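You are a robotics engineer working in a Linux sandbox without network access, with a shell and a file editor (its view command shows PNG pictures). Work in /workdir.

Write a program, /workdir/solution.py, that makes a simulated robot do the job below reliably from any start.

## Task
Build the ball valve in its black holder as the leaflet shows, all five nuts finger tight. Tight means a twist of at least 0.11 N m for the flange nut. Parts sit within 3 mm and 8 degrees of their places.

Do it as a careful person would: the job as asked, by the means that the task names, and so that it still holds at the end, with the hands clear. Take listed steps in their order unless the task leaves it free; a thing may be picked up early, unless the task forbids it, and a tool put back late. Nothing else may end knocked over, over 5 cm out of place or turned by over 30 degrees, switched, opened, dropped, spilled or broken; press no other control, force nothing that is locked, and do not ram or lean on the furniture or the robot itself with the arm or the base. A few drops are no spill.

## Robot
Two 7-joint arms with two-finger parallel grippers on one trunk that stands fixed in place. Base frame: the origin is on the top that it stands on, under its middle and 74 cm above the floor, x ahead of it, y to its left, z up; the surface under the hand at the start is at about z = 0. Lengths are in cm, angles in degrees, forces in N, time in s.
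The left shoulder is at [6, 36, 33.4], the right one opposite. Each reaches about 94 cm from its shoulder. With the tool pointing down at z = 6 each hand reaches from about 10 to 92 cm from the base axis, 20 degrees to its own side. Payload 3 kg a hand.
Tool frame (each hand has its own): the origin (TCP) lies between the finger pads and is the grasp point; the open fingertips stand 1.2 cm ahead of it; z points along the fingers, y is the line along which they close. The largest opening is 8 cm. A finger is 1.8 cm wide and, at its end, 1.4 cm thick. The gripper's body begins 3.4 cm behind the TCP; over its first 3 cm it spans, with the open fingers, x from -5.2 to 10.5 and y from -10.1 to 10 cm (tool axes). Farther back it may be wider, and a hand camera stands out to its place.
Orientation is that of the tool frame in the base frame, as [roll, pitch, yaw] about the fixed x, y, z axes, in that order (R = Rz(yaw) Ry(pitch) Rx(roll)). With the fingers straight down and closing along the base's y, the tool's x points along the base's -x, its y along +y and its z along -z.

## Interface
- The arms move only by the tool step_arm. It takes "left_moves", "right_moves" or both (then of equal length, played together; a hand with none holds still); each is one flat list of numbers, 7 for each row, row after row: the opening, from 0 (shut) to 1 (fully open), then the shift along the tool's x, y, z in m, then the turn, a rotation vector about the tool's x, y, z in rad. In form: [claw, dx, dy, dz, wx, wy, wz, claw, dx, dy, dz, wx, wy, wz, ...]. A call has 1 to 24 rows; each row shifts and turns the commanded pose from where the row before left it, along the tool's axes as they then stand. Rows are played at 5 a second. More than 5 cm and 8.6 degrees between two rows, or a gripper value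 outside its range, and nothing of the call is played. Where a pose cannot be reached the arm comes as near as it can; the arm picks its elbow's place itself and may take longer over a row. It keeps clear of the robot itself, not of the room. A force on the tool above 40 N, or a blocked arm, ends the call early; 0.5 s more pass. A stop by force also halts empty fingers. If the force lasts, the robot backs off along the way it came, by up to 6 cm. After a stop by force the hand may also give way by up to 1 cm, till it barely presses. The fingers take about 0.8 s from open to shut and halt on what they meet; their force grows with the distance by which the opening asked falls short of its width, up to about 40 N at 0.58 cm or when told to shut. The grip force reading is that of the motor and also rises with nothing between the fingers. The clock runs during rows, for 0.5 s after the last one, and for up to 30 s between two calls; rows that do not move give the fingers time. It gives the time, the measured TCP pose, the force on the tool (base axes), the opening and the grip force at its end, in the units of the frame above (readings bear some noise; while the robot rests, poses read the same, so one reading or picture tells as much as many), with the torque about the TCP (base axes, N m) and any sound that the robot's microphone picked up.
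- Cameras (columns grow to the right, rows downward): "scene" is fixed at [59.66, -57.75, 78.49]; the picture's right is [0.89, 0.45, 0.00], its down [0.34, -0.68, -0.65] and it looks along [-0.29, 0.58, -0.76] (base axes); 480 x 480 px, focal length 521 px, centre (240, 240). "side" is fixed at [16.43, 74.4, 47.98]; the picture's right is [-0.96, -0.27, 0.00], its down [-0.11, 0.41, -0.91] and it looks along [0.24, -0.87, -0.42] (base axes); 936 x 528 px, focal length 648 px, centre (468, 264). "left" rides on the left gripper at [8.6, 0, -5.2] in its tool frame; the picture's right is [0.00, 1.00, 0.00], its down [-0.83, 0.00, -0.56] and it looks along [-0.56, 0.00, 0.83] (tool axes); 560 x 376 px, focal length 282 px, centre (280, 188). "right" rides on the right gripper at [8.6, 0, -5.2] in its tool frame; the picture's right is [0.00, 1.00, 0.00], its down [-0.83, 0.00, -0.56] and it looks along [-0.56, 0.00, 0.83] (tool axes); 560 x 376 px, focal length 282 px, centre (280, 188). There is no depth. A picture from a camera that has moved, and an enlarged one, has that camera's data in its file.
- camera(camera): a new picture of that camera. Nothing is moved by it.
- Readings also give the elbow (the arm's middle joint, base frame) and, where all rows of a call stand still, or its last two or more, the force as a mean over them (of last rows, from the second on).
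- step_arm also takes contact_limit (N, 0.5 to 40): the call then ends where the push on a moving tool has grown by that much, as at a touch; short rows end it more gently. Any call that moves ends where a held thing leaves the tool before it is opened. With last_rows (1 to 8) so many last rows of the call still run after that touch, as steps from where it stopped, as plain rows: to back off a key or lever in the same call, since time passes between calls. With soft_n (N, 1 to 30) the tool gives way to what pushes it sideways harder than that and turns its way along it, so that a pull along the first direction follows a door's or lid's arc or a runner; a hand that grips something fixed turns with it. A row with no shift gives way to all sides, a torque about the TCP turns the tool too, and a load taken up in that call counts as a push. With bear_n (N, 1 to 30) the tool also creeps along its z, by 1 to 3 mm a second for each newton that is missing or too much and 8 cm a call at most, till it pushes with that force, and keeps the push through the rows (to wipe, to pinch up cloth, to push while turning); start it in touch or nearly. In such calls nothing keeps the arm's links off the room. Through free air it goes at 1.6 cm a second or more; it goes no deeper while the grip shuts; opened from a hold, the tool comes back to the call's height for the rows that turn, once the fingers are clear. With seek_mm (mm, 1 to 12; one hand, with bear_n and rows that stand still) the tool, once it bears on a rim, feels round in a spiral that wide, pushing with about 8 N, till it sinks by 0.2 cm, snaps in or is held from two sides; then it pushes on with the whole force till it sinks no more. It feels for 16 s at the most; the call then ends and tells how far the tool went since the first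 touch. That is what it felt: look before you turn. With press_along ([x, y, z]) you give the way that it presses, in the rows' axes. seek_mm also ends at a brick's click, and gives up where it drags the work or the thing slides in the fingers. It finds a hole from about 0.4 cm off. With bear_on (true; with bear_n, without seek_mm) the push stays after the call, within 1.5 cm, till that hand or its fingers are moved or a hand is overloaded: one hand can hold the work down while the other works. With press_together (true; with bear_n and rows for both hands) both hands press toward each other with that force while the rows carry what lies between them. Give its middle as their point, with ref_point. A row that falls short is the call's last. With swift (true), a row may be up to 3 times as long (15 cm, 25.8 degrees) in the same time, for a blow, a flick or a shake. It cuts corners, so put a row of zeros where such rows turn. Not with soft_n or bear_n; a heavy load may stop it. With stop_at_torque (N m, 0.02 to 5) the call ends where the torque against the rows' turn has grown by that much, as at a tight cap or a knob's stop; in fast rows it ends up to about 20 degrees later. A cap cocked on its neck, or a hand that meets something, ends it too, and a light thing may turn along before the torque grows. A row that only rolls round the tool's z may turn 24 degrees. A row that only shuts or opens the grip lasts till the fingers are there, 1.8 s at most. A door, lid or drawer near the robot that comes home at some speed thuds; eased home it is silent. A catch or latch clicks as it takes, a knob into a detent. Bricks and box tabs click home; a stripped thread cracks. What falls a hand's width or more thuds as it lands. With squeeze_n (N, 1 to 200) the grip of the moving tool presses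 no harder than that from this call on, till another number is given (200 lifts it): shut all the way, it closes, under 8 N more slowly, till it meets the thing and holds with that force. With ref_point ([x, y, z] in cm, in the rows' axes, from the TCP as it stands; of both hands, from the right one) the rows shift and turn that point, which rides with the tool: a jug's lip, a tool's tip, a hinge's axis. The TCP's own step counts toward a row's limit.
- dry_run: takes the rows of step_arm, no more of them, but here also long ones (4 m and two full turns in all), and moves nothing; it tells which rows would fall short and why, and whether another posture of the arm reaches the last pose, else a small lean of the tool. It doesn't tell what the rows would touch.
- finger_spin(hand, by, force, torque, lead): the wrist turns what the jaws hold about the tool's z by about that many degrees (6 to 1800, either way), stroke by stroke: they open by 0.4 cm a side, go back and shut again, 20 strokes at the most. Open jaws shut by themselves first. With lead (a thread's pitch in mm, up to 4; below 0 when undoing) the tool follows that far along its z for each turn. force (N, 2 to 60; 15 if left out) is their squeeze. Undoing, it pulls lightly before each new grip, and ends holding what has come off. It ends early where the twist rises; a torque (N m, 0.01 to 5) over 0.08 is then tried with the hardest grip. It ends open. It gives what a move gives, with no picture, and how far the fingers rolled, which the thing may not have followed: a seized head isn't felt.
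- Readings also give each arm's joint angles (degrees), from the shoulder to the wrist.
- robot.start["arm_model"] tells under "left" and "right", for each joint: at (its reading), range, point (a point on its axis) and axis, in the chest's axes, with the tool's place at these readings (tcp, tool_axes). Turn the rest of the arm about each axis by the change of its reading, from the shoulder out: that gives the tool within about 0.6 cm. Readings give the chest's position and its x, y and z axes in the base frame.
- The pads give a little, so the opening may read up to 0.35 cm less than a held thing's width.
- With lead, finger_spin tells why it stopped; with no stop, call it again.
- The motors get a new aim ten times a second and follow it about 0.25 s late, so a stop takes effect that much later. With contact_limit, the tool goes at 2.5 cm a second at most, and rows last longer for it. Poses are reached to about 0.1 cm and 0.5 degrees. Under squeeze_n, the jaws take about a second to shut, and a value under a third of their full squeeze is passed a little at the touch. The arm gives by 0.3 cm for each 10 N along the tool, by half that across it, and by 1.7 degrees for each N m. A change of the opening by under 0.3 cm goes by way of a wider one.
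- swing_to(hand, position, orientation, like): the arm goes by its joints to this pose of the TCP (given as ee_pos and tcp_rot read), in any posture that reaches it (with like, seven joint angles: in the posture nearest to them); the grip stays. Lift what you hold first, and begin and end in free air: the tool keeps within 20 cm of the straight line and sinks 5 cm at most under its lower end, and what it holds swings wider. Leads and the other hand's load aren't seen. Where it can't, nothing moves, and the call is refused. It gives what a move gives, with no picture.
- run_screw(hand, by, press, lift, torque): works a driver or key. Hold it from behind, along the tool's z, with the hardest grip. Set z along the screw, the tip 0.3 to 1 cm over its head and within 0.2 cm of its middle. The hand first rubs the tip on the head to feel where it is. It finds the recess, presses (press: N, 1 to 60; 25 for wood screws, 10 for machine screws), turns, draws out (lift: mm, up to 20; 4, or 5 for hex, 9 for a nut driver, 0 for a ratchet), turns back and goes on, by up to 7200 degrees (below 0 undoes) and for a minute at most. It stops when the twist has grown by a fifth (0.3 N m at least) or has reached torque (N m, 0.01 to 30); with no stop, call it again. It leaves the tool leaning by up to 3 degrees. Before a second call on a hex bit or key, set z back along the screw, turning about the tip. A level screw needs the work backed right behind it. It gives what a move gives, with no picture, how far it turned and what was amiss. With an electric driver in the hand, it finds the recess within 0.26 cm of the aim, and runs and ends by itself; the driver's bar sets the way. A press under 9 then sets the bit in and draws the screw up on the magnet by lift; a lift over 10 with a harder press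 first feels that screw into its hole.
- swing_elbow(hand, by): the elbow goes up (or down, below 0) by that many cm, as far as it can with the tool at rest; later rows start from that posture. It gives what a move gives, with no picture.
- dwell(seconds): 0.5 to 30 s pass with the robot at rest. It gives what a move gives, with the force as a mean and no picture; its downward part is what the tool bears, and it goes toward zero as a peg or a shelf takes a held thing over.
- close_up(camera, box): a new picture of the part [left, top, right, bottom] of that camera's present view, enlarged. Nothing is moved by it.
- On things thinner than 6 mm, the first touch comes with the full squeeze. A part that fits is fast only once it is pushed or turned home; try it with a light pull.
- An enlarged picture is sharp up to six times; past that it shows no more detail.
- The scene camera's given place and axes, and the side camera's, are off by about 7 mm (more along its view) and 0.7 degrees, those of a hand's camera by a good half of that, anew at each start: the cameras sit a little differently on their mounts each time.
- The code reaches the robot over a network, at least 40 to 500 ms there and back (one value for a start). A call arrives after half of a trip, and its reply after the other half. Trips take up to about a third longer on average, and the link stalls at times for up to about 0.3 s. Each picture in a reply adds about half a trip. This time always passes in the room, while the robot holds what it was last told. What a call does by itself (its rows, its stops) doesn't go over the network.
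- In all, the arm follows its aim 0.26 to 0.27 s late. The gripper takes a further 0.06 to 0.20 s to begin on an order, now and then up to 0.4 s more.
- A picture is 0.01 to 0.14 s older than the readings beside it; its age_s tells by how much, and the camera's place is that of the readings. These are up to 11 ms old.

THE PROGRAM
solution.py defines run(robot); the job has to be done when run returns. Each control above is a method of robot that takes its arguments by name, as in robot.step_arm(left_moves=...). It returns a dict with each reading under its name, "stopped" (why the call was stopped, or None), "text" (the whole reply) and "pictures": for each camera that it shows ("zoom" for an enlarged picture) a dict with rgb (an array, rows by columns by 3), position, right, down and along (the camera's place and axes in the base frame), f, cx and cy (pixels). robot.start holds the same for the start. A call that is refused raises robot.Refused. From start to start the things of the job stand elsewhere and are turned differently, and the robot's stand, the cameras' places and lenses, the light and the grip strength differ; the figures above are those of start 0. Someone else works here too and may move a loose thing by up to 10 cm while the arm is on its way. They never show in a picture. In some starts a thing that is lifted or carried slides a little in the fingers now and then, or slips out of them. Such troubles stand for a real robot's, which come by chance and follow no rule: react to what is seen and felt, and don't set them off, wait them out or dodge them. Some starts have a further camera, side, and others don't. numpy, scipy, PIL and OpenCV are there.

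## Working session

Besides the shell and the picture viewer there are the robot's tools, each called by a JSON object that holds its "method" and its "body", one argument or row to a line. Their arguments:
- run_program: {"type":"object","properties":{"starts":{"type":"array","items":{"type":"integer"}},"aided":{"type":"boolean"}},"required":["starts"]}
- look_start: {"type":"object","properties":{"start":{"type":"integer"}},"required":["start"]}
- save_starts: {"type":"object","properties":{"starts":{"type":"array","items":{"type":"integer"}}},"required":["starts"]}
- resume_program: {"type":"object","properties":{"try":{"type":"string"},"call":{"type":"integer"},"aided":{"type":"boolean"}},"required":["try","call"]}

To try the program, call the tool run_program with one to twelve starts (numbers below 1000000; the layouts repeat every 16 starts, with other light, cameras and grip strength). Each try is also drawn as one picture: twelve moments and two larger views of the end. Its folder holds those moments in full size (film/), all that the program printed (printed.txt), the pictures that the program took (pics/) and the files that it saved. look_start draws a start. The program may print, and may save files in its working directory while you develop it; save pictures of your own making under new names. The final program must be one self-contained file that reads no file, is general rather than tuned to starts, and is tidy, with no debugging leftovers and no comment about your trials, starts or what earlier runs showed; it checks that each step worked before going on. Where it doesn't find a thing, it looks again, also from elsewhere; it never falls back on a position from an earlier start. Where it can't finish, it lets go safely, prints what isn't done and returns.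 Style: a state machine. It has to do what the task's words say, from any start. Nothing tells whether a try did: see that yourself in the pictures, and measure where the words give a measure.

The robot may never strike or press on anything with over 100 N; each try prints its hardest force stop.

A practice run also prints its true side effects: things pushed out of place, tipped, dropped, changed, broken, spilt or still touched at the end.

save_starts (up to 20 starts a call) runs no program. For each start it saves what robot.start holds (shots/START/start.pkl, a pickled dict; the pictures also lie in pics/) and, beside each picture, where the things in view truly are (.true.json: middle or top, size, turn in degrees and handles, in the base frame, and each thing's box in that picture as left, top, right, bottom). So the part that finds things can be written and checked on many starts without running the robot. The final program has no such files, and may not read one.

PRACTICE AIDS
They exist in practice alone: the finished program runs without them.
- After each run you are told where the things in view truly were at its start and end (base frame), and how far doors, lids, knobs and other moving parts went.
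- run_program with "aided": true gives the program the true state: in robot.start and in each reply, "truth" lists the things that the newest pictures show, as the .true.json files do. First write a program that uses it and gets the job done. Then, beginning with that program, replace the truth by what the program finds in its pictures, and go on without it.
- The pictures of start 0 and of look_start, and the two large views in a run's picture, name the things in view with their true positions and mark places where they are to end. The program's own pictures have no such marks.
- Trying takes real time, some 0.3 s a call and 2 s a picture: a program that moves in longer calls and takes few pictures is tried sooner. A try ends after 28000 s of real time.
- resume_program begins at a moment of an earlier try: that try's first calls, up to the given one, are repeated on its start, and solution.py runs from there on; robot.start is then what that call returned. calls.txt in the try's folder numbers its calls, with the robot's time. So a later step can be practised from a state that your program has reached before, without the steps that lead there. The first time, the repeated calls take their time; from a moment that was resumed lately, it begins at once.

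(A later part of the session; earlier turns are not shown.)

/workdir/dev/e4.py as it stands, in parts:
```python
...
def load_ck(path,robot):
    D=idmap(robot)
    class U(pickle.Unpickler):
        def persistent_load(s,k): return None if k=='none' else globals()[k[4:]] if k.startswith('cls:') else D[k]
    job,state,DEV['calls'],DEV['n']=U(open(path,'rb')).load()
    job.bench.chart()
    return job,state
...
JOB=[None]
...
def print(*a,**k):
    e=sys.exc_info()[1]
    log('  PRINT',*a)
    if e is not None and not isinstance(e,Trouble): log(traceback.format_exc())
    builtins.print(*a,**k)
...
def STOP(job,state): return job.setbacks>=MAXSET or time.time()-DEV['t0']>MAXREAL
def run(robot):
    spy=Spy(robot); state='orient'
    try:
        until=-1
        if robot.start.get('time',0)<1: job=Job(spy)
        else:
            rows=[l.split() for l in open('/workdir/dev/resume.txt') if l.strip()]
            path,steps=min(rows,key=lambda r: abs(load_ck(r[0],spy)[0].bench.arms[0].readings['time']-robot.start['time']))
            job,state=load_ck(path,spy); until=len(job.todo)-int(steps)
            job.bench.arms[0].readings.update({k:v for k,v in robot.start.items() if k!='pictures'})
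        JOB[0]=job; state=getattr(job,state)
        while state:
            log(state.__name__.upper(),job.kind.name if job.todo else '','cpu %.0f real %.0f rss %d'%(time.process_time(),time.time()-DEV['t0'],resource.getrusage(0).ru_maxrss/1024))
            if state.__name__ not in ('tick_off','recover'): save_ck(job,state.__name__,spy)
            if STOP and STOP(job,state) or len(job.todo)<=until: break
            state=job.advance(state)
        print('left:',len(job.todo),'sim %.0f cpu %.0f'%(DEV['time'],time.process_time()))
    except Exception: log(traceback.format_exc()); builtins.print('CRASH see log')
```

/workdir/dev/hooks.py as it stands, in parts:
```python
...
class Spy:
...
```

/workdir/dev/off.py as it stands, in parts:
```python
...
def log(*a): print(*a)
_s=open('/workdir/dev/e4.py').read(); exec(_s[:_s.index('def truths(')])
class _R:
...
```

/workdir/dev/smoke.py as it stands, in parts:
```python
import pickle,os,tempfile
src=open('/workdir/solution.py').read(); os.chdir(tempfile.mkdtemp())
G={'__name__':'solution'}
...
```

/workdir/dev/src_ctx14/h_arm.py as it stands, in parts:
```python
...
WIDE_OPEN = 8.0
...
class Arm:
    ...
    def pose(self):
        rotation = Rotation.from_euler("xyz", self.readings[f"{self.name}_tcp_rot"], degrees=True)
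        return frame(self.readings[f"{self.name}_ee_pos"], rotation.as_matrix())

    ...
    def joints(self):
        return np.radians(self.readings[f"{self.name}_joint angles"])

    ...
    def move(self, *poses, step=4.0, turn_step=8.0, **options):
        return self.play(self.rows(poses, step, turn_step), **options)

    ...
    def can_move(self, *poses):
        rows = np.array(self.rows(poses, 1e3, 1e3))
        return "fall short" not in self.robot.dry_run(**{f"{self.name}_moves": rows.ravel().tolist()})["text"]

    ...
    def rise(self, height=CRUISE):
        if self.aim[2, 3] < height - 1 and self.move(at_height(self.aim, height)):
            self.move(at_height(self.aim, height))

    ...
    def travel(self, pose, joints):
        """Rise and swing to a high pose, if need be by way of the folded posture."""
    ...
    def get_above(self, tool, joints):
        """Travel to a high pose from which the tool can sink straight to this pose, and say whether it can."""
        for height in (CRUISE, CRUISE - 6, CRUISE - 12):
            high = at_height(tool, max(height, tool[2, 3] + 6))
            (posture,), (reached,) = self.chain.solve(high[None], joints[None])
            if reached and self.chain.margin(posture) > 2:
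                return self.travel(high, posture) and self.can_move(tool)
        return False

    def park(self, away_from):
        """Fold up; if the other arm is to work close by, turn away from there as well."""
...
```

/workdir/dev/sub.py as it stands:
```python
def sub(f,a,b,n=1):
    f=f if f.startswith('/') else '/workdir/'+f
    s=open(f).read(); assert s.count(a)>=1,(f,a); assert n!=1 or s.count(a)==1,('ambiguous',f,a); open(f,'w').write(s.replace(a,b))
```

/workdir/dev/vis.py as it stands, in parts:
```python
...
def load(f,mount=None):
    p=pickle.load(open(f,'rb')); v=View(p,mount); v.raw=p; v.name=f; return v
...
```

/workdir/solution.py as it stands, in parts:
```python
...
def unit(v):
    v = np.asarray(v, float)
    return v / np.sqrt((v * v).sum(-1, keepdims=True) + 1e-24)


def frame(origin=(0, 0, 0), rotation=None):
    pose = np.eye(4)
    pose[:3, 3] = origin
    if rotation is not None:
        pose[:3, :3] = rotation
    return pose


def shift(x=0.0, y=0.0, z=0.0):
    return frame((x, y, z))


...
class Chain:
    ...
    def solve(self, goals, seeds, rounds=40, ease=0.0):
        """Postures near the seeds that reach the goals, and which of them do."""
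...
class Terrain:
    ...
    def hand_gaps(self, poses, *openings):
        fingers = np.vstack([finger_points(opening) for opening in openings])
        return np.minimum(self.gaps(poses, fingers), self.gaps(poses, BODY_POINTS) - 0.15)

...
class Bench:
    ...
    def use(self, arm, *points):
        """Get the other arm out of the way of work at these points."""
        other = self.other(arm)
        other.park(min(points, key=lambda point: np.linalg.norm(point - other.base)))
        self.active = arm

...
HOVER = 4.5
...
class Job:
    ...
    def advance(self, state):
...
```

{"method": "run_program", "body": {
  "starts": [124],
  "aided": true
}}

```text
start 124: the program ran to its end; ended at 57 s after 84 calls; force stops 0; side effects: none; picture: runs/038_start124/film.png
truly, at the start (base frame, cm): valve seat middle [29.5, 22.5, 2.7], turned -90.0 degrees; valve seat middle [29.5, 29.0, 2.7], turned -90.0 degrees; valve ball middle [39.7, 40.9, 6.6], turned -100.0 degrees; thrust washer middle [37.0, 22.5, 1.8], turned -90.0 degrees; bonnet gasket middle [40.6, 32.7, 1.8], turned -86.0 degrees; valve bonnet middle [23.5, -1.6, 1.6], turned 105.0 degrees; packing ring middle [46.5, -7.8, 1.2], turned 119.0 degrees; gland bush middle [30.2, -33.1, 1.1], turned -90.0 degrees; valve lever middle [37.3, -17.5, 1.7], turned -92.0 degrees; steel washer middle [41.2, 24.7, 0.9], turned -80.0 degrees; flange nut middle [26.1, 13.7, 0.6], turned 40.0 degrees; flange nut middle [47.8, 6.0, 0.6], turned -74.0 degrees; flange nut middle [33.7, -26.3, 1.4], turned -83.0 degrees; flange nut middle [24.8, -25.3, 1.4], turned -47.0 degrees; flange nut middle [52.2, -19.9, 0.6], turned -175.0 degrees; leaflet middle [63.9, 4.2, 13.3], turned -91.0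 degrees
truly, at the end (base frame, cm): valve seat middle [29.5, 22.5, 2.7], turned -90.0 degrees; valve seat middle [29.5, 29.0, 2.7], turned -90.0 degrees; valve ball middle [39.7, 40.9, 6.6], turned -100.0 degrees; thrust washer middle [37.0, 22.5, 1.8], turned -90.0 degrees; bonnet gasket middle [40.6, 32.7, 1.8], turned -86.0 degrees; valve bonnet middle [23.5, -1.6, 1.6], turned 105.0 degrees; packing ring middle [46.5, -7.8, 1.2], turned 119.0 degrees; gland bush middle [30.2, -33.1, 1.1], turned -90.0 degrees; valve lever middle [37.3, -17.5, 1.7], turned -92.0 degrees; steel washer middle [41.2, 24.7, 0.9], turned -80.0 degrees; flange nut middle [26.1, 13.7, 0.6], turned 40.0 degrees; flange nut middle [47.8, 6.0, 0.6], turned -74.0 degrees; flange nut middle [33.7, -26.3, 1.4], turned -83.0 degrees; flange nut middle [24.8, -25.3, 1.4], turned -47.0 degrees; flange nut middle [52.2, -19.9, 0.6], turned -175.0 degrees; ball valve housing middle [36.0, 6.0, 5.0], turned -90.0 degrees
rt by 1.2 cm and 0.0 degrees; no clear posture reaches the last pose from here;
    h 6.5 every row is in reach
    h 2 every row is in reach
 right 20 -155 True [-152.   20.   -4.   56.    1.  124.   -0.] [-44. -59.  56.]
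    h 27 every row is in reach
    h 21 every row is in reach
    h 12 every row is in reach
    h 6.5 every row is in reach
    h 2 every row is in reach
 right 0 -150 True [-146.    0.   -5.   55.    0.  125.   -0.] [-32. -58.  73.]
    h 27 every row is in reach
    h 21 every row is in reach
    h 12 every row is in reach
    h 6.5 every row is in reach
    h 2 every row is in reach
 offset x 4 every row is in reach
 offset x 8 row 1 (row 1: the arm is stretched; short by 0.5 cm and 0.0 degrees)
== 1 travel True True
 right 0 -150 True [-146.    0.   -5.   55.    0.  125.   -0.] [-32. -58.  73.]
    h 27 every row is in reach
    h 21 every row is in reach
    h 12 every row is in reach
    h 6.5 every row is in reach
    h 2 every row is in reach
 right 20 -150 True [-150.   20.   -1.   55.    0.  125.    0.] [-41. -63.  56.]
    h 27 every row is in reach
    h 21 every row is in reach
    h 12 every row is in reach
    h 6.5 every row is in reach
    h 2 every row is in reach
 right 35 -150 True [-149.   35.   -2.   45.    1.  125.   -0.] [-46. -66.  47.]
    h 27 every row is in reach
    h 21 every row is in reach
    h 12 every row is in reach
    h 6.5 every row is in reach
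    h 2 every row is in reach
 right 20 -120 True [-120.   20.   -1.   55.    0.  125.   -0.] [-21. -83.  56.]
    h 27 row 1 (row 1: the arm would meet the other arm; short by 2.1 cm and 0.0 degrees; no clear posture reaches the last pose from here;
    h 21 every row is in reach
    h 12 row 1 (row 1: the arm would meet the other arm; short by 1.2 cm and 0.0 degrees; no clear posture reaches the last pose from here;
    h 6.5 every row is in reach
    h 2 every row is in reach
 right 20 -155 True [-152.   20.   -4.   55.    1.  125.   -1.] [-44. -59.  56.]
    h 27 every row is in reach
    h 21 every row is in reach
    h 12 every row is in reach
    h 6.5 every row is in reach
    h 2 every row is in reach
 right 0 -150 True [-145.   -0.   -5.   55.   -0.  125.    0.] [-32. -58.  73.]
    h 27 every row is in reach
    h 21 every row is in reach
    h 12 every row is in reach
    h 6.5 every row is in reach
    h 2 every row is in reach
 offset x 4 every row is in reach
 offset x 8 row 1, 3 (row 1: the arm is stretched; short by 0.5 cm and 0.0 degrees)
```

```bash
cd /workdir; head -42 runs/038_start124/printed.txt | cut -c1-170
```

```text
== 0 travel True True
 right 0 -150 True [-144.    0.   -6.   55.    0.  125.   -0.] [-32. -58.  73.]
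    h 27 every row is in reach
    h 21 every row is in reach
    h 12 every row is in reach
    h 6.5 every row is in reach
    h 2 every row is in reach
 right 20 -150 True [-149.   20.   -2.   55.    0.  125.   -1.] [-41. -63.  56.]
    h 27 every row is in reach
    h 21 every row is in reach
    h 12 every row is in reach
    h 6.5 every row is in reach
    h 2 every row is in reach
 right 35 -150 True [-148.   34.   -3.   46.    2.  124.   -1.] [-46. -66.  47.]
    h 27 every row is in reach
    h 21 every row is in reach
    h 12 every row is in reach
    h 6.5 every row is in reach
    h 2 every row is in reach
 right 20 -120 True [-118.   20.   -2.   55.    1.  125.   -0.] [-21. -83.  56.]
    h 27 row 1 (row 1: the arm would meet the other arm; short by 1.1 cm and 0.0 degrees; no clear posture reaches the last pose from here;
    h 21 every row is in reach
    h 12 row 1 (row 1: the arm would meet the other arm; short by 1.2 cm and 0.0 degrees; no clear posture reaches the last pose from here;
    h 6.5 every row is in reach
    h 2 every row is in reach
 right 20 -155 True [-152.   20.   -4.   56.    1.  124.   -0.] [-44. -59.  56.]
    h 27 every row is in reach
    h 21 every row is in reach
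    h 12 every row is in reach
    h 6.5 every row is in reach
    h 2 every row is in reach
 right 0 -150 True [-146.    0.   -5.   55.    0.  125.   -0.] [-32. -58.  73.]
    h 27 every row is in reach
    h 21 every row is in reach
    h 12 every row is in reach
    h 6.5 every row is in reach
    h 2 every row is in reach
 offset x 4 every row is in reach
 offset x 8 row 1 (row 1: the arm is stretched; short by 0.5 cm and 0.0 degrees)
== 1 travel True True
 right 0 -150 True [-146.    0.   -5.   55.    0.  125.   -0.] [-32. -58.  73.]
    h 27 every row is in reach
```

```bash
cd /workdir; export OMP_NUM_THREADS=1; python3 - <<'E'
from dev.sub import sub
sub('src/h_arm.py','''                return self.travel(high, posture) and self.can_move(tool)
        return False
''','''                return (self.travel(high, posture) or self.sidle(high, posture)) and self.can_move(tool)
        return False

    def sidle(self, pose, joints):
        """Go to a high pose too near the other arm for a swing, in a line from further off; the elbow then makes room."""
        point = pose[:3, 3] * [1, 1, 0]
        off = unit(unit(self.base - point) + unit(point - self.base * [1, -1, 0]))
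        line = np.array([frame(along * off) @ pose for along in np.linspace(12, 0, 7)])
        (posture,), (reached,) = self.chain.solve(line[:1], joints[None])
        clear = reached and self.room.hand_gaps(line, WIDE_OPEN)[:, 2].min() >= 0
        return clear and self.travel(line[0], posture) and self.can_move(pose) and not self.move(pose)
''')
E
cat > dev/e9.py <<'E'
def run(robot):
    spy=Spy(robot)
    import pickle
    d=pickle.load(open('/workdir/dev/t_b3.pkl','rb'))
    job,state=load_ck('/workdir/runs/033_start124/ck0738_pick.pkl',spy); JOB[0]=job; b=job.bench
    b.arms[0].readings.update({k:v for k,v in robot.start.items() if k!='pictures'})
    for a in b.arms: a.aim=a.pose; a.parked=None
    a=b.arms[0]; b.use(a,np.array([30,-33.8,2]))
    for name in ('0738_pick','0750_pick'):
        for tool,jt in d[name]:
            ok=a.get_above(tool,jt); print(name,ok,a.pose[:3,3].round(1))
            if ok: print('  hover',a.move(shift(z=HOVER)@tool),(a.pose-shift(z=HOVER)@tool)[:3,3].round(2),'rise',a.rise(),a.pose[:3,3].round(1))
            a.park(np.array([56,36,0.]))
    state=job.pick
    for k in range(2):
        state=job.advance(state); print(state.__name__,job.held is not None,job.arm and job.arm.pose[:3,3].round(1))
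E
cat src/*.py dev/hooks.py > solution.py; python3 - <<'E'
s=open('/workdir/dev/e4.py').read(); s=s[:s.index('def run(robot):')]
open('/workdir/solution.py','a').write(s+open('/workdir/dev/e9.py').read())
E
python3 -c "import ast;ast.parse(open('/workdir/solution.py').read())"; cat dev/sub.py; grep -n "def sidle" -A9 src/h_arm.py
```

```text
def sub(f,a,b,n=1):
    f=f if f.startswith('/') else '/workdir/'+f
    s=open(f).read(); assert s.count(a)>=1,(f,a); assert n!=1 or s.count(a)==1,('ambiguous',f,a); open(f,'w').write(s.replace(a,b))
174:    def sidle(self, pose, joints):
175-        """Go to a high pose too near the other arm for a swing, in a line from further off; the elbow then makes room."""
176-        point = pose[:3, 3] * [1, 1, 0]
177-        off = unit(unit(self.base - point) + unit(point - self.base * [1, -1, 0]))
178-        line = np.array([frame(along * off) @ pose for along in np.linspace(12, 0, 7)])
179-        (posture,), (reached,) = self.chain.solve(line[:1], joints[None])
180-        clear = reached and self.room.hand_gaps(line, WIDE_OPEN)[:, 2].min() >= 0
181-        return clear and self.travel(line[0], posture) and self.can_move(pose) and not self.move(pose)
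182-
183-    def park(self, away_from):
```

{"method": "run_program", "body": {
  "starts": [124],
  "aided": true
}}

```text
start 124: the program ran to its end; ended at 146 s after 76 calls; force stops 0; side effects: bv gland is still touched; picture: runs/039_start124/film.png
truly, at the start (base frame, cm): valve seat middle [29.5, 22.5, 2.7], turned -90.0 degrees; valve seat middle [29.5, 29.0, 2.7], turned -90.0 degrees; valve ball middle [39.7, 40.9, 6.6], turned -100.0 degrees; thrust washer middle [37.0, 22.5, 1.8], turned -90.0 degrees; bonnet gasket middle [40.6, 32.7, 1.8], turned -86.0 degrees; valve bonnet middle [23.5, -1.6, 1.6], turned 105.0 degrees; packing ring middle [46.5, -7.8, 1.2], turned 119.0 degrees; gland bush middle [30.2, -33.1, 1.1], turned -90.0 degrees; valve lever middle [37.3, -17.5, 1.7], turned -92.0 degrees; steel washer middle [41.2, 24.7, 0.9], turned -80.0 degrees; flange nut middle [26.1, 13.7, 0.6], turned 40.0 degrees; flange nut middle [47.8, 6.0, 0.6], turned -74.0 degrees; flange nut middle [33.7, -26.3, 1.4], turned -83.0 degrees; flange nut middle [24.8, -25.3, 1.4], turned -47.0 degrees; flange nut middle [52.2, -19.9, 0.6], turned -175.0 degrees; leaflet middle [63.9, 4.2, 13.3], turned -91.0 degrees
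truly, at the end (base frame, cm): valve seat middle [29.5, 22.5, 2.7], turned -90.0 degrees; valve seat middle [29.5, 29.0, 2.7], turned -90.0 degrees; valve ball middle [39.7, 40.9, 6.6], turned -100.0 degrees; thrust washer middle [37.0, 22.5, 1.8], turned -90.0 degrees; bonnet gasket middle [40.6, 32.7, 1.8], turned -86.0 degrees; valve bonnet middle [23.5, -1.6, 1.6], turned 105.0 degrees; packing ring middle [46.5, -7.8, 1.2], turned 119.0 degrees; gland bush middle [35.9, 5.9, 15.4], turned -15.0 degrees; valve lever middle [37.3, -17.5, 1.7], turned -92.0 degrees; steel washer middle [41.2, 24.7, 0.9], turned -80.0 degrees; flange nut middle [26.1, 13.7, 0.6], turned 40.0 degrees; flange nut middle [47.8, 6.0, 0.6], turned -74.0 degrees; flange nut middle [33.7, -26.3, 1.4], turned -83.0 degrees; flange nut middle [24.8, -25.3, 1.4], turned -47.0 degrees; flange nut middle [52.2, -19.9, 0.6], turned -175.0 degrees; ball valve housing middle [36.0, 6.0, 5.0], turned -90.0 degrees
0738_pick True [ 30.2 -33.6  27.1]
  hover None [-0.06  0.15 -0.1 ] rise None [ 29.7 -33.7  26.9]
0738_pick True [ 30.1 -33.8  26.8]
  hover None [-0.1  -0.3  -0.02] rise None [ 30.1 -33.5  29.8]
0750_pick True [ 29.9 -33.8  32.8]
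  hover None [ 0.1  -0.34  0.03] rise None [ 30.3 -33.8  33.2]
0750_pick True [ 30.  -33.8  33. ]
  hover None [-0.04  0.03  0.11] rise None [ 30.  -33.9  32.8]
carry True [ 30.  -34.    6.8]
insert True [35.7  5.8 16.8]
```

```bash
cd /workdir; export OMP_NUM_THREADS=1; python3 - <<'E'
from dev.sub import sub
sub('src/h_arm.py','"""Go to a high pose too near the other arm for a swing, in a line from further off; the elbow then makes room."""','"""Where the other arm is too near for a swing, come in a line from further off, so that the elbow makes room."""')
E
cat src/*.py > solution.py; cp solution.py dev/final_v4.py; python3 dev/lint.py; diff dev/final_v3.py solution.py; nproc; for d in runs/036_* runs/035_*; do echo $d $(stat -c '%w | %y' $d/solution.py | cut -c12-19,49-57) $(ls -tr $d/pics | head -1 | xargs -I{} stat -c %y $d/pics/{} | cut -c12-19) $(stat -c %y $d/film.png | cut -c12-19) $(wc -l < $d/calls.txt); done; ls runs | sed 's/.*start//' | sort -n | uniq | tr '\n' ' '; ls shots | sort -n | tail -5; ps aux --sort=-%cpu | head -5 | cut -c1-150
```

```text
unused globals []
unused methods ['weight']
unknown attrs []
long lines [] 2661
1278c1278
<                 return self.travel(high, posture) and self.can_move(tool)
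---
>                 return (self.travel(high, posture) or self.sidle(high, posture)) and self.can_move(tool)
1279a1280,1288
> 
>     def sidle(self, pose, joints):
>         """Where the other arm is too near for a swing, come in a line from further off, so that the elbow makes room."""
>         point = pose[:3, 3] * [1, 1, 0]
>         off = unit(unit(self.base - point) + unit(point - self.base * [1, -1, 0]))
>         line = np.array([frame(along * off) @ pose for along in np.linspace(12, 0, 7)])
>         (posture,), (reached,) = self.chain.solve(line[:1], joints[None])
>         clear = reached and self.room.hand_gaps(line, WIDE_OPEN)[:, 2].min() >= 0
>         return clear and self.travel(line[0], posture) and self.can_move(pose) and not self.move(pose)
1
runs/036_start242 05:22:15 05:22:15 00:00:00 00:00:00 948
runs/036_start243 05:21:39 05:21:39 00:00:00 00:00:00 1193
runs/036_start244 05:22:15 05:22:15 00:00:00 00:00:00 905
runs/036_start249 05:21:42 05:21:42 00:00:00 00:00:00 1043
runs/036_start250 05:21:36 05:21:36 00:00:00 00:00:00 969
runs/036_start251 05:21:39 05:21:39 00:00:00 00:00:00 1017
runs/036_start252 05:22:17 05:22:17 00:00:00 00:00:00 908
runs/036_start253 05:22:15 05:22:15 00:00:00 00:00:00 971
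runs/035_start224 04:23:34 04:23:34 00:00:00 00:00:00 1031
runs/035_start225 04:23:31 04:23:31 00:00:00 00:00:00 1005
runs/035_start229 04:23:31 04:23:31 00:00:00 00:00:00 1213
runs/035_start230 04:23:34 04:23:34 00:00:00 00:00:00 1051
runs/035_start231 04:23:09 04:23:09 00:00:00 00:00:00 1094
runs/035_start232 04:23:07 04:23:07 00:00:00 00:00:00 946
runs/035_start238 04:23:09 04:23:09 00:00:00 00:00:00 964
runs/035_start239 04:23:10 04:23:10 00:00:00 00:00:00 1077
0 1 2 3 4 5 6 7 8 9 10 11 12 13 14 15 18 21 22 26 27 29 31 32 35 36 39 40 41 44 46 49 51 53 54 55 58 59 63 65 66 69 70 71 74 77 79 80 83 84 88 89 91 92 94 97 99 100 101 103 105 106 107 109 111 112 114 117 119 120 122 124 126 127 135 201 202 203 205 209 211 212 214 224 225 229 230 231 232 238 239 242 243 244 249 250 251 252 253 11
12
13
14
15
USER       PID %CPU %MEM    VSZ   RSS TTY      STAT START   TIME COMMAND
root     26490  0.6  0.0      0     0 ?        I    03:08   1:25 [kdamond.0]
agent    28115  0.6  0.0   5776  3108 ?        S    06:36   0:00 bash /dev/fd/3
root         1  0.6  0.3  68168 15380 ?        S<Ll Dec22   7:04 /process_api --firecracker-init --addr 0.0.0.0:2024 --max-ws-buffer-size 32768 --bloc
```

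```bash
cd /workdir; for n in $(ls runs | cut -c1-3 | sort -u); do c=$(ls -d runs/${n}_* | wc -l); echo -n "$n n=$c "; for d in runs/${n}_*; do stat -c %y $d/solution.py | cut -c12-16; done | sort | uniq -c | tr '\n' ' ' | tr -s ' '; echo -n " | calls $(cat runs/${n}_*/calls.txt | wc -l) | real "; for d in runs/${n}_*; do [ -f $d/log.txt ] && grep -o 'real [0-9]*' $d/log.txt | tail -1 | cut -c6-; done | sort -n | tail -1; echo; done 2>/dev/null | grep -v '^$' | tail -30
```

```text
010 n=1  1 06:00  | calls 197 | real 
011 n=1  1 06:13  | calls 240 | real 245
012 n=4  4 06:20  | calls 338 | real 132
013 n=3  3 06:47  | calls 235 | real 
014 n=12  9 06:51 3 06:52  | calls 1035 | real 
015 n=3  3 07:53  | calls 2182 | real 2810
016 n=2  2 09:49  | calls 185 | real 
017 n=3  3 12:39  | calls 1715 | real 3012
018 n=12  4 13:55 8 13:56  | calls 0 | real 
019 n=12  6 13:57 6 13:58  | calls 3671 | real 5806
020 n=1  1 15:40  | calls 593 | real 
021 n=1  1 16:13  | calls 264 | real 128
022 n=8  8 16:35  | calls 7546 | real 2379
023 n=8  1 17:36 7 17:37  | calls 7414 | real 2398
024 n=1  1 18:22  | calls 161 | real 
025 n=8  4 18:31 4 18:32  | calls 7269 | real 3856
026 n=1  1 19:46  | calls 394 | real 
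027 n=1  1 20:01  | calls 476 | real 
028 n=1  1 21:00  | calls 332 | real 334
029 n=8  8 21:48  | calls 11667 | real 5337
030 n=8  4 23:28 4 23:29  | calls 8315 | real 3893
031 n=8  4 00:43 4 00:44  | calls 9232 | real 3008
032 n=4  4 01:46  | calls 1530 | real 574
033 n=8  6 02:00 2 02:01  | calls 8562 | real 3028
034 n=8  4 03:09 4 03:10  | calls 8191 | real 
035 n=8  8 04:23  | calls 8381 | real 
036 n=8  4 05:21 4 05:22  | calls 7954 | real 
037 n=1  1 06:30  | calls 40 | real 
038 n=1  1 06:32  | calls 84 | real 
039 n=1  1 06:34  | calls 68 | real 
```

```bash
cd /workdir; free -m; df -m /workdir | tail -1; for d in runs/033_* runs/031_*; do grep -o 'rss [0-9]*' $d/log.txt | tail -1; done | tr '\n' ' '; du -sm runs/036_* | tail -2; cmp solution.py dev/final_v4.py && echo v4
```

```text
               total        used        free      shared  buff/cache   available
Mem:            3984         446        3364          13         469        3538
Swap:              0           0           0
/dev/vda          258020 51735     31342  63% /
rss 284 rss 332 rss 329 rss 423 rss 448 rss 325 rss 315 rss 308 rss 415 rss 321 rss 295 rss 311 rss 325 rss 453 rss 315 rss 302 61	runs/036_start252
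63	runs/036_start253
v4
```

{"method": "run_program", "body": {
  "starts": [268,256,257,261,262]
}}

```text
start 268: the program ran to its end; ended at 1967 s after 942 calls; force stops 0; side effects: none; picture: runs/040_start268/film.png
truly, at the start (base frame, cm): valve seat middle [29.5, 22.5, 2.7], turned -90.0 degrees; valve seat middle [29.5, 29.0, 2.7], turned -90.0 degrees; valve ball middle [39.7, 40.9, 6.6], turned -100.0 degrees; thrust washer middle [37.0, 22.5, 1.8], turned -90.0 degrees; bonnet gasket middle [40.6, 32.7, 1.8], turned -86.0 degrees; valve bonnet middle [23.5, -1.6, 1.6], turned 105.0 degrees; packing ring middle [46.5, -7.8, 1.2], turned 119.0 degrees; gland bush middle [30.2, -33.1, 1.1], turned -90.0 degrees; valve lever middle [37.3, -17.5, 1.7], turned -92.0 degrees; steel washer middle [41.2, 24.7, 0.9], turned -80.0 degrees; flange nut middle [26.1, 13.7, 0.6], turned 40.0 degrees; flange nut middle [47.8, 6.0, 0.6], turned -74.0 degrees; flange nut middle [33.7, -26.3, 1.4], turned -83.0 degrees; flange nut middle [24.8, -25.3, 1.4], turned -47.0 degrees; flange nut middle [52.2, -19.9, 0.6], turned -175.0 degrees; leaflet middle [63.9, 4.2, 13.3], turned -91.0 degrees
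truly, at the end (base frame, cm): valve seat middle [36.0, 7.9, 4.0], turned -90.0 degrees; valve seat middle [36.0, 4.1, 4.0], turned -91.0 degrees; valve ball middle [36.0, 5.9, 7.4], turned -93.0 degrees; thrust washer middle [36.0, 5.9, 6.1], turned -124.0 degrees; bonnet gasket middle [36.1, 6.1, 6.4], turned -91.0 degrees; valve bonnet middle [36.0, 6.0, 8.1], turned 89.0 degrees; packing ring middle [36.0, 5.9, 8.8], turned 146.0 degrees; gland bush middle [36.0, 5.9, 9.9], turned -103.0 degrees; valve lever middle [36.1, 0.9, 11.0], turned -89.0 degrees; steel washer middle [36.0, 5.9, 11.7], turned -127.0 degrees; flange nut middle [37.9, 2.5, 8.0], turned -12.0 degrees; flange nut middle [37.9, 9.5, 8.0], turned -71.0 degrees; flange nut middle [36.0, 5.9, 12.4], turned -97.0 degrees; flange nut middle [34.1, 9.5, 8.0], turned -11.0 degrees; flange nut middle [34.1, 2.5, 8.0], turned -134.0 degrees
packing ring: it has moved
lever: it slipped out
The valve is built.

start 256: the program ran to its end; ended at 1745 s after 986 calls; force stops 0; side effects: none; picture: runs/040_start256/film.png
truly, at the start (base frame, cm): valve seat middle [29.5, 17.5, 2.7], turned -90.0 degrees; valve seat middle [29.5, 24.0, 2.7], turned -90.0 degrees; valve ball middle [22.2, 5.1, 5.8], turned 38.0 degrees; thrust washer middle [37.0, 17.5, 1.8], turned -90.0 degrees; bonnet gasket middle [41.9, 25.4, 1.5], turned -91.0 degrees; valve bonnet middle [9.1, -20.8, 1.6], turned -77.0 degrees; packing ring middle [45.0, 2.1, 0.4], turned -151.0 degrees; gland bush middle [16.8, -23.5, 0.6], turned -166.0 degrees; valve lever middle [36.1, -20.2, 1.6], turned -100.0 degrees; steel washer middle [43.5, 17.5, 1.7], turned -90.0 degrees; flange nut middle [18.3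, -0.9, 0.6], turned -80.0 degrees; flange nut middle [35.0, -9.3, 0.6], turned 123.0 degrees; flange nut middle [62.0, -22.3, 0.6], turned -164.0 degrees; flange nut middle [44.2, -5.6, 0.6], turned -36.0 degrees; flange nut middle [39.3, -35.1, 1.4], turned -19.0 degrees; leaflet middle [62.1, 5.6, 13.3], turned -96.0 degrees
truly, at the end (base frame, cm): valve seat middle [36.0, 2.9, 4.0], turned -90.0 degrees; valve seat middle [36.1, -1.0, 4.0], turned -90.0 degrees; valve ball middle [36.0, 0.9, 7.4], turned 86.0 degrees; thrust washer middle [36.1, 0.9, 6.1], turned -85.0 degrees; bonnet gasket middle [36.0, 0.9, 6.4], turned -90.0 degrees; valve bonnet middle [36.0, 0.9, 8.1], turned -90.0 degrees; packing ring middle [36.0, 0.9, 8.8], turned -146.0 degrees; gland bush middle [36.0, 0.9, 9.9], turned -147.0 degrees; valve lever middle [36.1, -4.1, 11.0], turned -89.0 degrees; steel washer middle [36.0, 0.8, 11.7], turned -122.0 degrees; flange nut middle [34.1, -2.5, 8.0], turned -73.0 degrees; flange nut middle [34.1, 4.5, 8.0], turned 109.0 degrees; flange nut middle [36.0, 0.8, 12.4], turned -158.0 degrees; flange nut middle [37.9, -2.5, 8.0], turned -133.0 degrees; flange nut middle [37.9, 4.5, 8.0], turned -10.0 degrees
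The valve is built.

start 257: the program ran to its end; ended at 2033 s after 973 calls; force stops 0; side effects: none; picture: runs/040_start257/film.png
truly, at the start (base frame, cm): valve seat middle [29.5, 27.5, 2.7], turned -90.0 degrees; valve seat middle [29.5, 34.0, 2.7], turned -90.0 degrees; valve ball middle [31.7, 46.7, 6.6], turned -8.0 degrees; thrust washer middle [37.0, 27.5, 1.8], turned -90.0 degrees; bonnet gasket middle [40.5, 37.6, 1.8], turned -92.0 degrees; valve bonnet middle [24.0, -24.9, 2.3], turned -178.0 degrees; packing ring middle [39.9, -1.1, 1.0], turned -6.0 degrees; gland bush middle [42.7, -5.4, 1.4], turned -178.0 degrees; valve lever middle [43.7, -17.3, 2.1], turned -96.0 degrees; steel washer middle [44.8, 29.4, 0.9], turned -88.0 degrees; flange nut middle [20.7, 17.2, 0.6], turned -172.0 degrees; flange nut middle [50.4, -25.4, 0.6], turned 171.0 degrees; flange nut middle [34.5, -15.8, 1.4], turned 73.0 degrees; flange nut middle [17.0, -29.0, 0.6], turned -19.0 degrees; flange nut middle [49.0, -3.1, 0.8], turned 176.0 degrees; leaflet middle [59.6, 20.9, 13.3], turned -89.0 degrees
truly, at the end (base frame, cm): valve seat middle [36.0, 13.0, 4.0], turned -90.0 degrees; valve seat middle [36.0, 9.1, 4.0], turned -90.0 degrees; valve ball middle [36.0, 11.0, 7.4], turned -95.0 degrees; thrust washer middle [36.0, 10.9, 6.1], turned -65.0 degrees; bonnet gasket middle [36.0, 11.0, 6.4], turned -90.0 degrees; valve bonnet middle [36.0, 11.0, 8.1], turned 90.0 degrees; packing ring middle [36.0, 11.0, 8.8], turned -13.0 degrees; gland bush middle [36.0, 10.9, 9.9], turned -148.0 degrees; valve lever middle [36.0, 5.9, 11.0], turned -90.0 degrees; steel washer middle [36.0, 10.9, 11.7], turned -102.0 degrees;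 flange nut middle [37.9, 7.5, 8.0], turned 168.0 degrees; flange nut middle [34.1, 14.5, 8.0], turned -132.0 degrees; flange nut middle [34.1, 7.5, 8.0], turned 108.0 degrees; flange nut middle [37.9, 14.5, 8.0], turned -72.0 degrees; flange nut middle [36.0, 10.9, 12.4], turned -98.0 degrees
The valve is built.

start 261: the program ran to its end; ended at 1861 s after 961 calls; force stops 1, the hardest at 40 N; side effects: none; picture: runs/040_start261/film.png
truly, at the start (base frame, cm): valve seat middle [29.5, 27.5, 2.7], turned -90.0 degrees; valve seat middle [29.5, 34.0, 2.7], turned -90.0 degrees; valve ball middle [29.4, 45.9, 6.6], turned -176.0 degrees; thrust washer middle [37.0, 27.5, 1.8], turned -90.0 degrees; bonnet gasket middle [40.5, 37.3, 1.8], turned -65.0 degrees; valve bonnet middle [22.0, 19.5, 2.0], turned 75.0 degrees; packing ring middle [44.6, 3.0, 0.4], turned 111.0 degrees; gland bush middle [21.6, -19.6, 0.6], turned -174.0 degrees; valve lever middle [33.4, -18.5, 1.3], turned -63.0 degrees; steel washer middle [43.2, 29.2, 0.9], turned -97.0 degrees; flange nut middle [36.2, -0.2, 0.8], turned -3.0 degrees; flange nut middle [52.7, -13.1, 0.6], turned -124.0 degrees; flange nut middle [27.7, -7.1, 1.4], turned 33.0 degrees; flange nut middle [26.5, 8.1, 0.6], turned -134.0 degrees; flange nut middle [49.3, -14.4, 0.8], turned 168.0 degrees; leaflet middle [59.4, 12.4, 13.3], turned -91.0 degrees
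truly, at the end (base frame, cm): valve seat middle [36.0, 12.9, 4.0], turned -90.0 degrees; valve seat middle [36.1, 9.1, 4.0], turned -90.0 degrees; valve ball middle [36.1, 10.9, 7.4], turned -94.0 degrees; thrust washer middle [36.1, 10.9, 6.1], turned -68.0 degrees; bonnet gasket middle [36.0, 11.1, 6.4], turned -90.0 degrees; valve bonnet middle [36.1, 11.0, 8.1], turned 90.0 degrees; packing ring middle [36.1, 10.9, 8.8], turned 124.0 degrees; gland bush middle [36.1, 10.9, 9.9], turned -98.0 degrees; valve lever middle [36.1, 5.9, 11.0], turned -90.0 degrees; steel washer middle [36.1, 10.9, 11.7], turned -164.0 degrees; flange nut middle [37.9, 7.5, 8.0], turned 168.0 degrees; flange nut middle [34.1, 7.5, 8.0], turned -73.0 degrees; flange nut middle [37.9, 14.5, 8.0], turned 50.0 degrees; flange nut middle [34.1, 14.5, 8.0], turned 169.0 degrees; flange nut middle [36.1, 10.9, 12.4], turned 142.0 degrees
The valve is built.

start 262: the program ran to its end; ended at 2664 s after 1187 calls; force stops 2, the hardest at 40 N; side effects: none; picture: runs/040_start262/film.png
truly, at the start (base frame, cm): valve seat middle [24.5, 22.5, 2.7], turned -90.0 degrees; valve seat middle [24.5, 29.0, 2.7], turned -90.0 degrees; valve ball middle [35.9, 42.3, 6.6], turned -125.0 degrees; thrust washer middle [32.0, 22.5, 1.8], turned -90.0 degrees; bonnet gasket middle [34.9, 30.6, 1.5], turned -89.0 degrees; valve bonnet middle [12.9, 5.5, 1.6], turned -169.0 degrees; packing ring middle [37.8, -31.9, 1.2], turned 52.0 degrees; gland bush middle [37.6, -3.6, 0.6], turned -41.0 degrees; valve lever middle [36.7, -21.4, 1.7], turned -82.0 degrees; steel washer middle [36.7, 22.2, 0.9], turned -95.0 degrees; flange nut middle [33.2, 17.3, 0.8], turned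 -10.0 degrees; flange nut middle [12.5, -5.9, 0.6], turned -158.0 degrees; flange nut middle [27.8, -33.2, 1.0], turned -112.0 degrees; flange nut middle [18.8, -6.4, 1.0], turned 62.0 degrees; flange nut middle [23.3, -15.3, 1.4], turned 132.0 degrees; leaflet middle [58.6, 0.0, 13.3], turned -92.0 degrees
truly, at the end (base frame, cm): valve seat middle [31.0, 7.9, 4.0], turned -90.0 degrees; valve seat middle [31.0, 4.0, 4.0], turned -90.0 degrees; valve ball middle [31.0, 5.9, 7.4], turned -94.0 degrees; thrust washer middle [31.0, 5.8, 6.1], turned -60.0 degrees; bonnet gasket middle [31.0, 5.9, 6.4], turned -90.0 degrees; valve bonnet middle [31.0, 5.9, 8.1], turned 90.0 degrees; packing ring middle [31.0, 5.9, 8.8], turned 17.0 degrees; gland bush middle [31.0, 5.8, 9.9], turned -56.0 degrees; valve lever middle [31.1, 0.8, 11.0], turned -89.0 degrees; steel washer middle [31.0, 5.8, 11.7], turned -68.0 degrees; flange nut middle [31.0, 5.7, 12.4], turned -156.0 degrees; flange nut middle [32.9, 2.5, 8.0], turned -70.0 degrees; flange nut middle [29.1, 2.5, 8.0], turned -12.0 degrees; flange nut middle [29.1, 9.5, 8.0], turned 110.0 degrees; flange nut middle [32.9, 9.5, 8.0], turned 110.0 degrees
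bonnet: it has moved
packing ring: the grip missed
The valve is built.
```

```bash
cd /workdir; cmp solution.py dev/final_v4.py && echo "solution.py = v4"; for d in runs/040_*; do cmp $d/solution.py solution.py && echo $d same; done; python3 dev/lint.py; grep -n "open(\|pickle\|truth" solution.py; ls runs | tail -8
```

```text
solution.py = v4
runs/040_start256 same
runs/040_start257 same
runs/040_start261 same
runs/040_start262 same
runs/040_start268 same
unused globals []
unused methods ['weight']
unknown attrs []
long lines [] 2661
037_start124
038_start124
039_start124
040_start256
040_start257
040_start261
040_start262
040_start268
```

View /workdir/runs/040_start268/film.png

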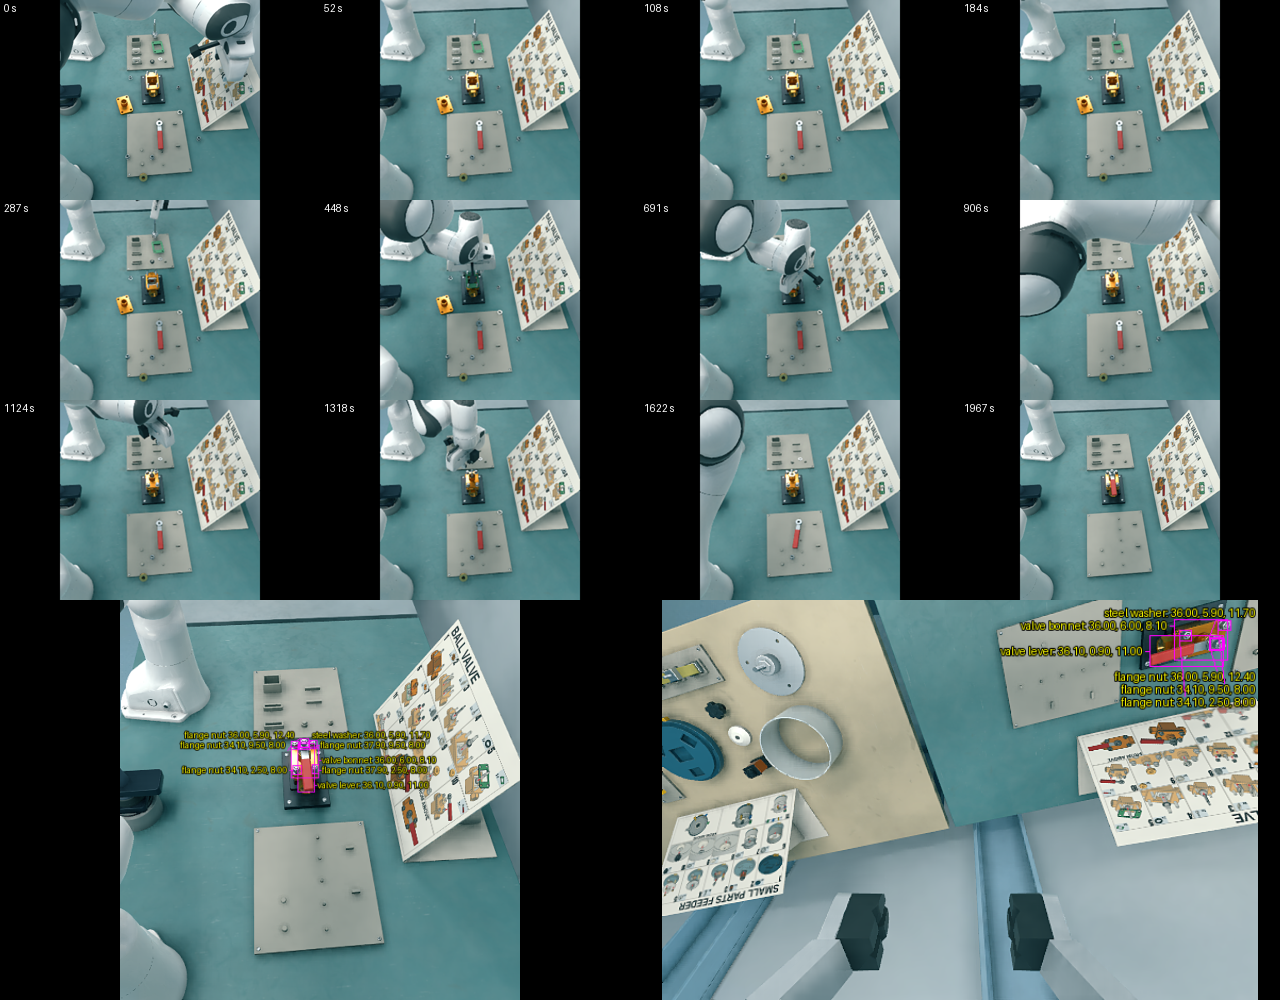

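```bash
cd /workdir; for d in runs/036_start{249,250,251,252,253} runs/040_start{268,256,257,261,262}; do echo "$d: $(uniq -c $d/printed.txt | tr -s ' ' | tr '\n' '|')"; done; python3 -c "import ast;ast.parse(open('solution.py').read());print('parses')"
```

```text
runs/036_start249:  1 nut: it has moved| 1 The valve is built.|
runs/036_start250:  1 The valve is built.|
runs/036_start251:  1 gasket: it has moved| 1 nut: it jams| 1 The valve is built.|
runs/036_start252:  1 bonnet: it has moved| 13 gland bush: it cannot be reached| 1 Not done: gland bush, lever, steel washer, nut|
runs/036_start253:  1 nut: it has moved| 1 The valve is built.|
runs/040_start268:  1 packing ring: it has moved| 1 lever: it slipped out| 1 The valve is built.|
runs/040_start256:  1 The valve is built.|
runs/040_start257:  1 The valve is built.|
runs/040_start261:  1 The valve is built.|
runs/040_start262:  1 bonnet: it has moved| 1 packing ring: the grip missed| 1 The valve is built.|
parses
```

View /workdir/runs/040_start262/film.png

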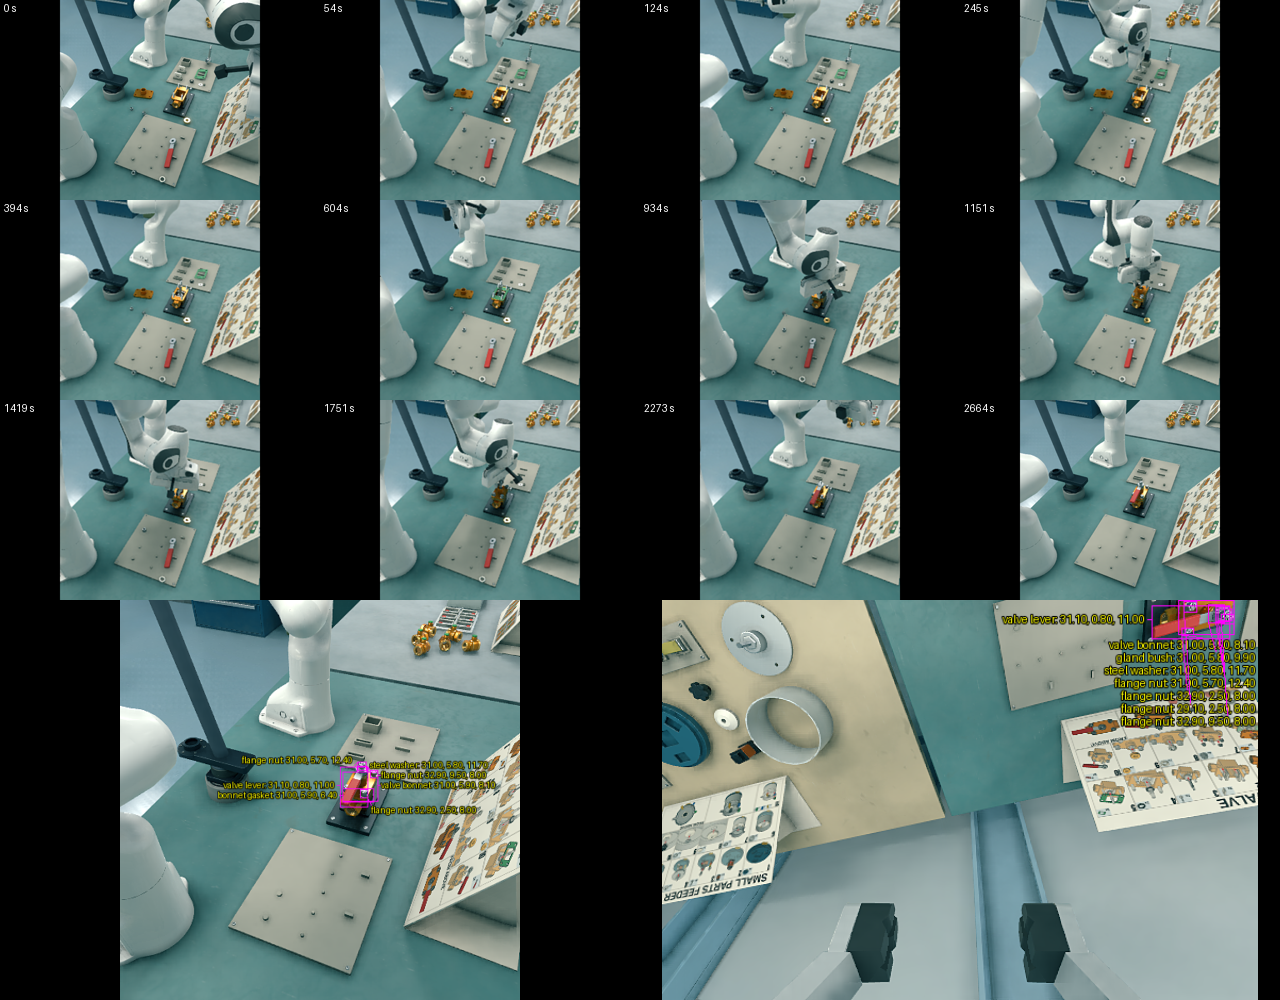

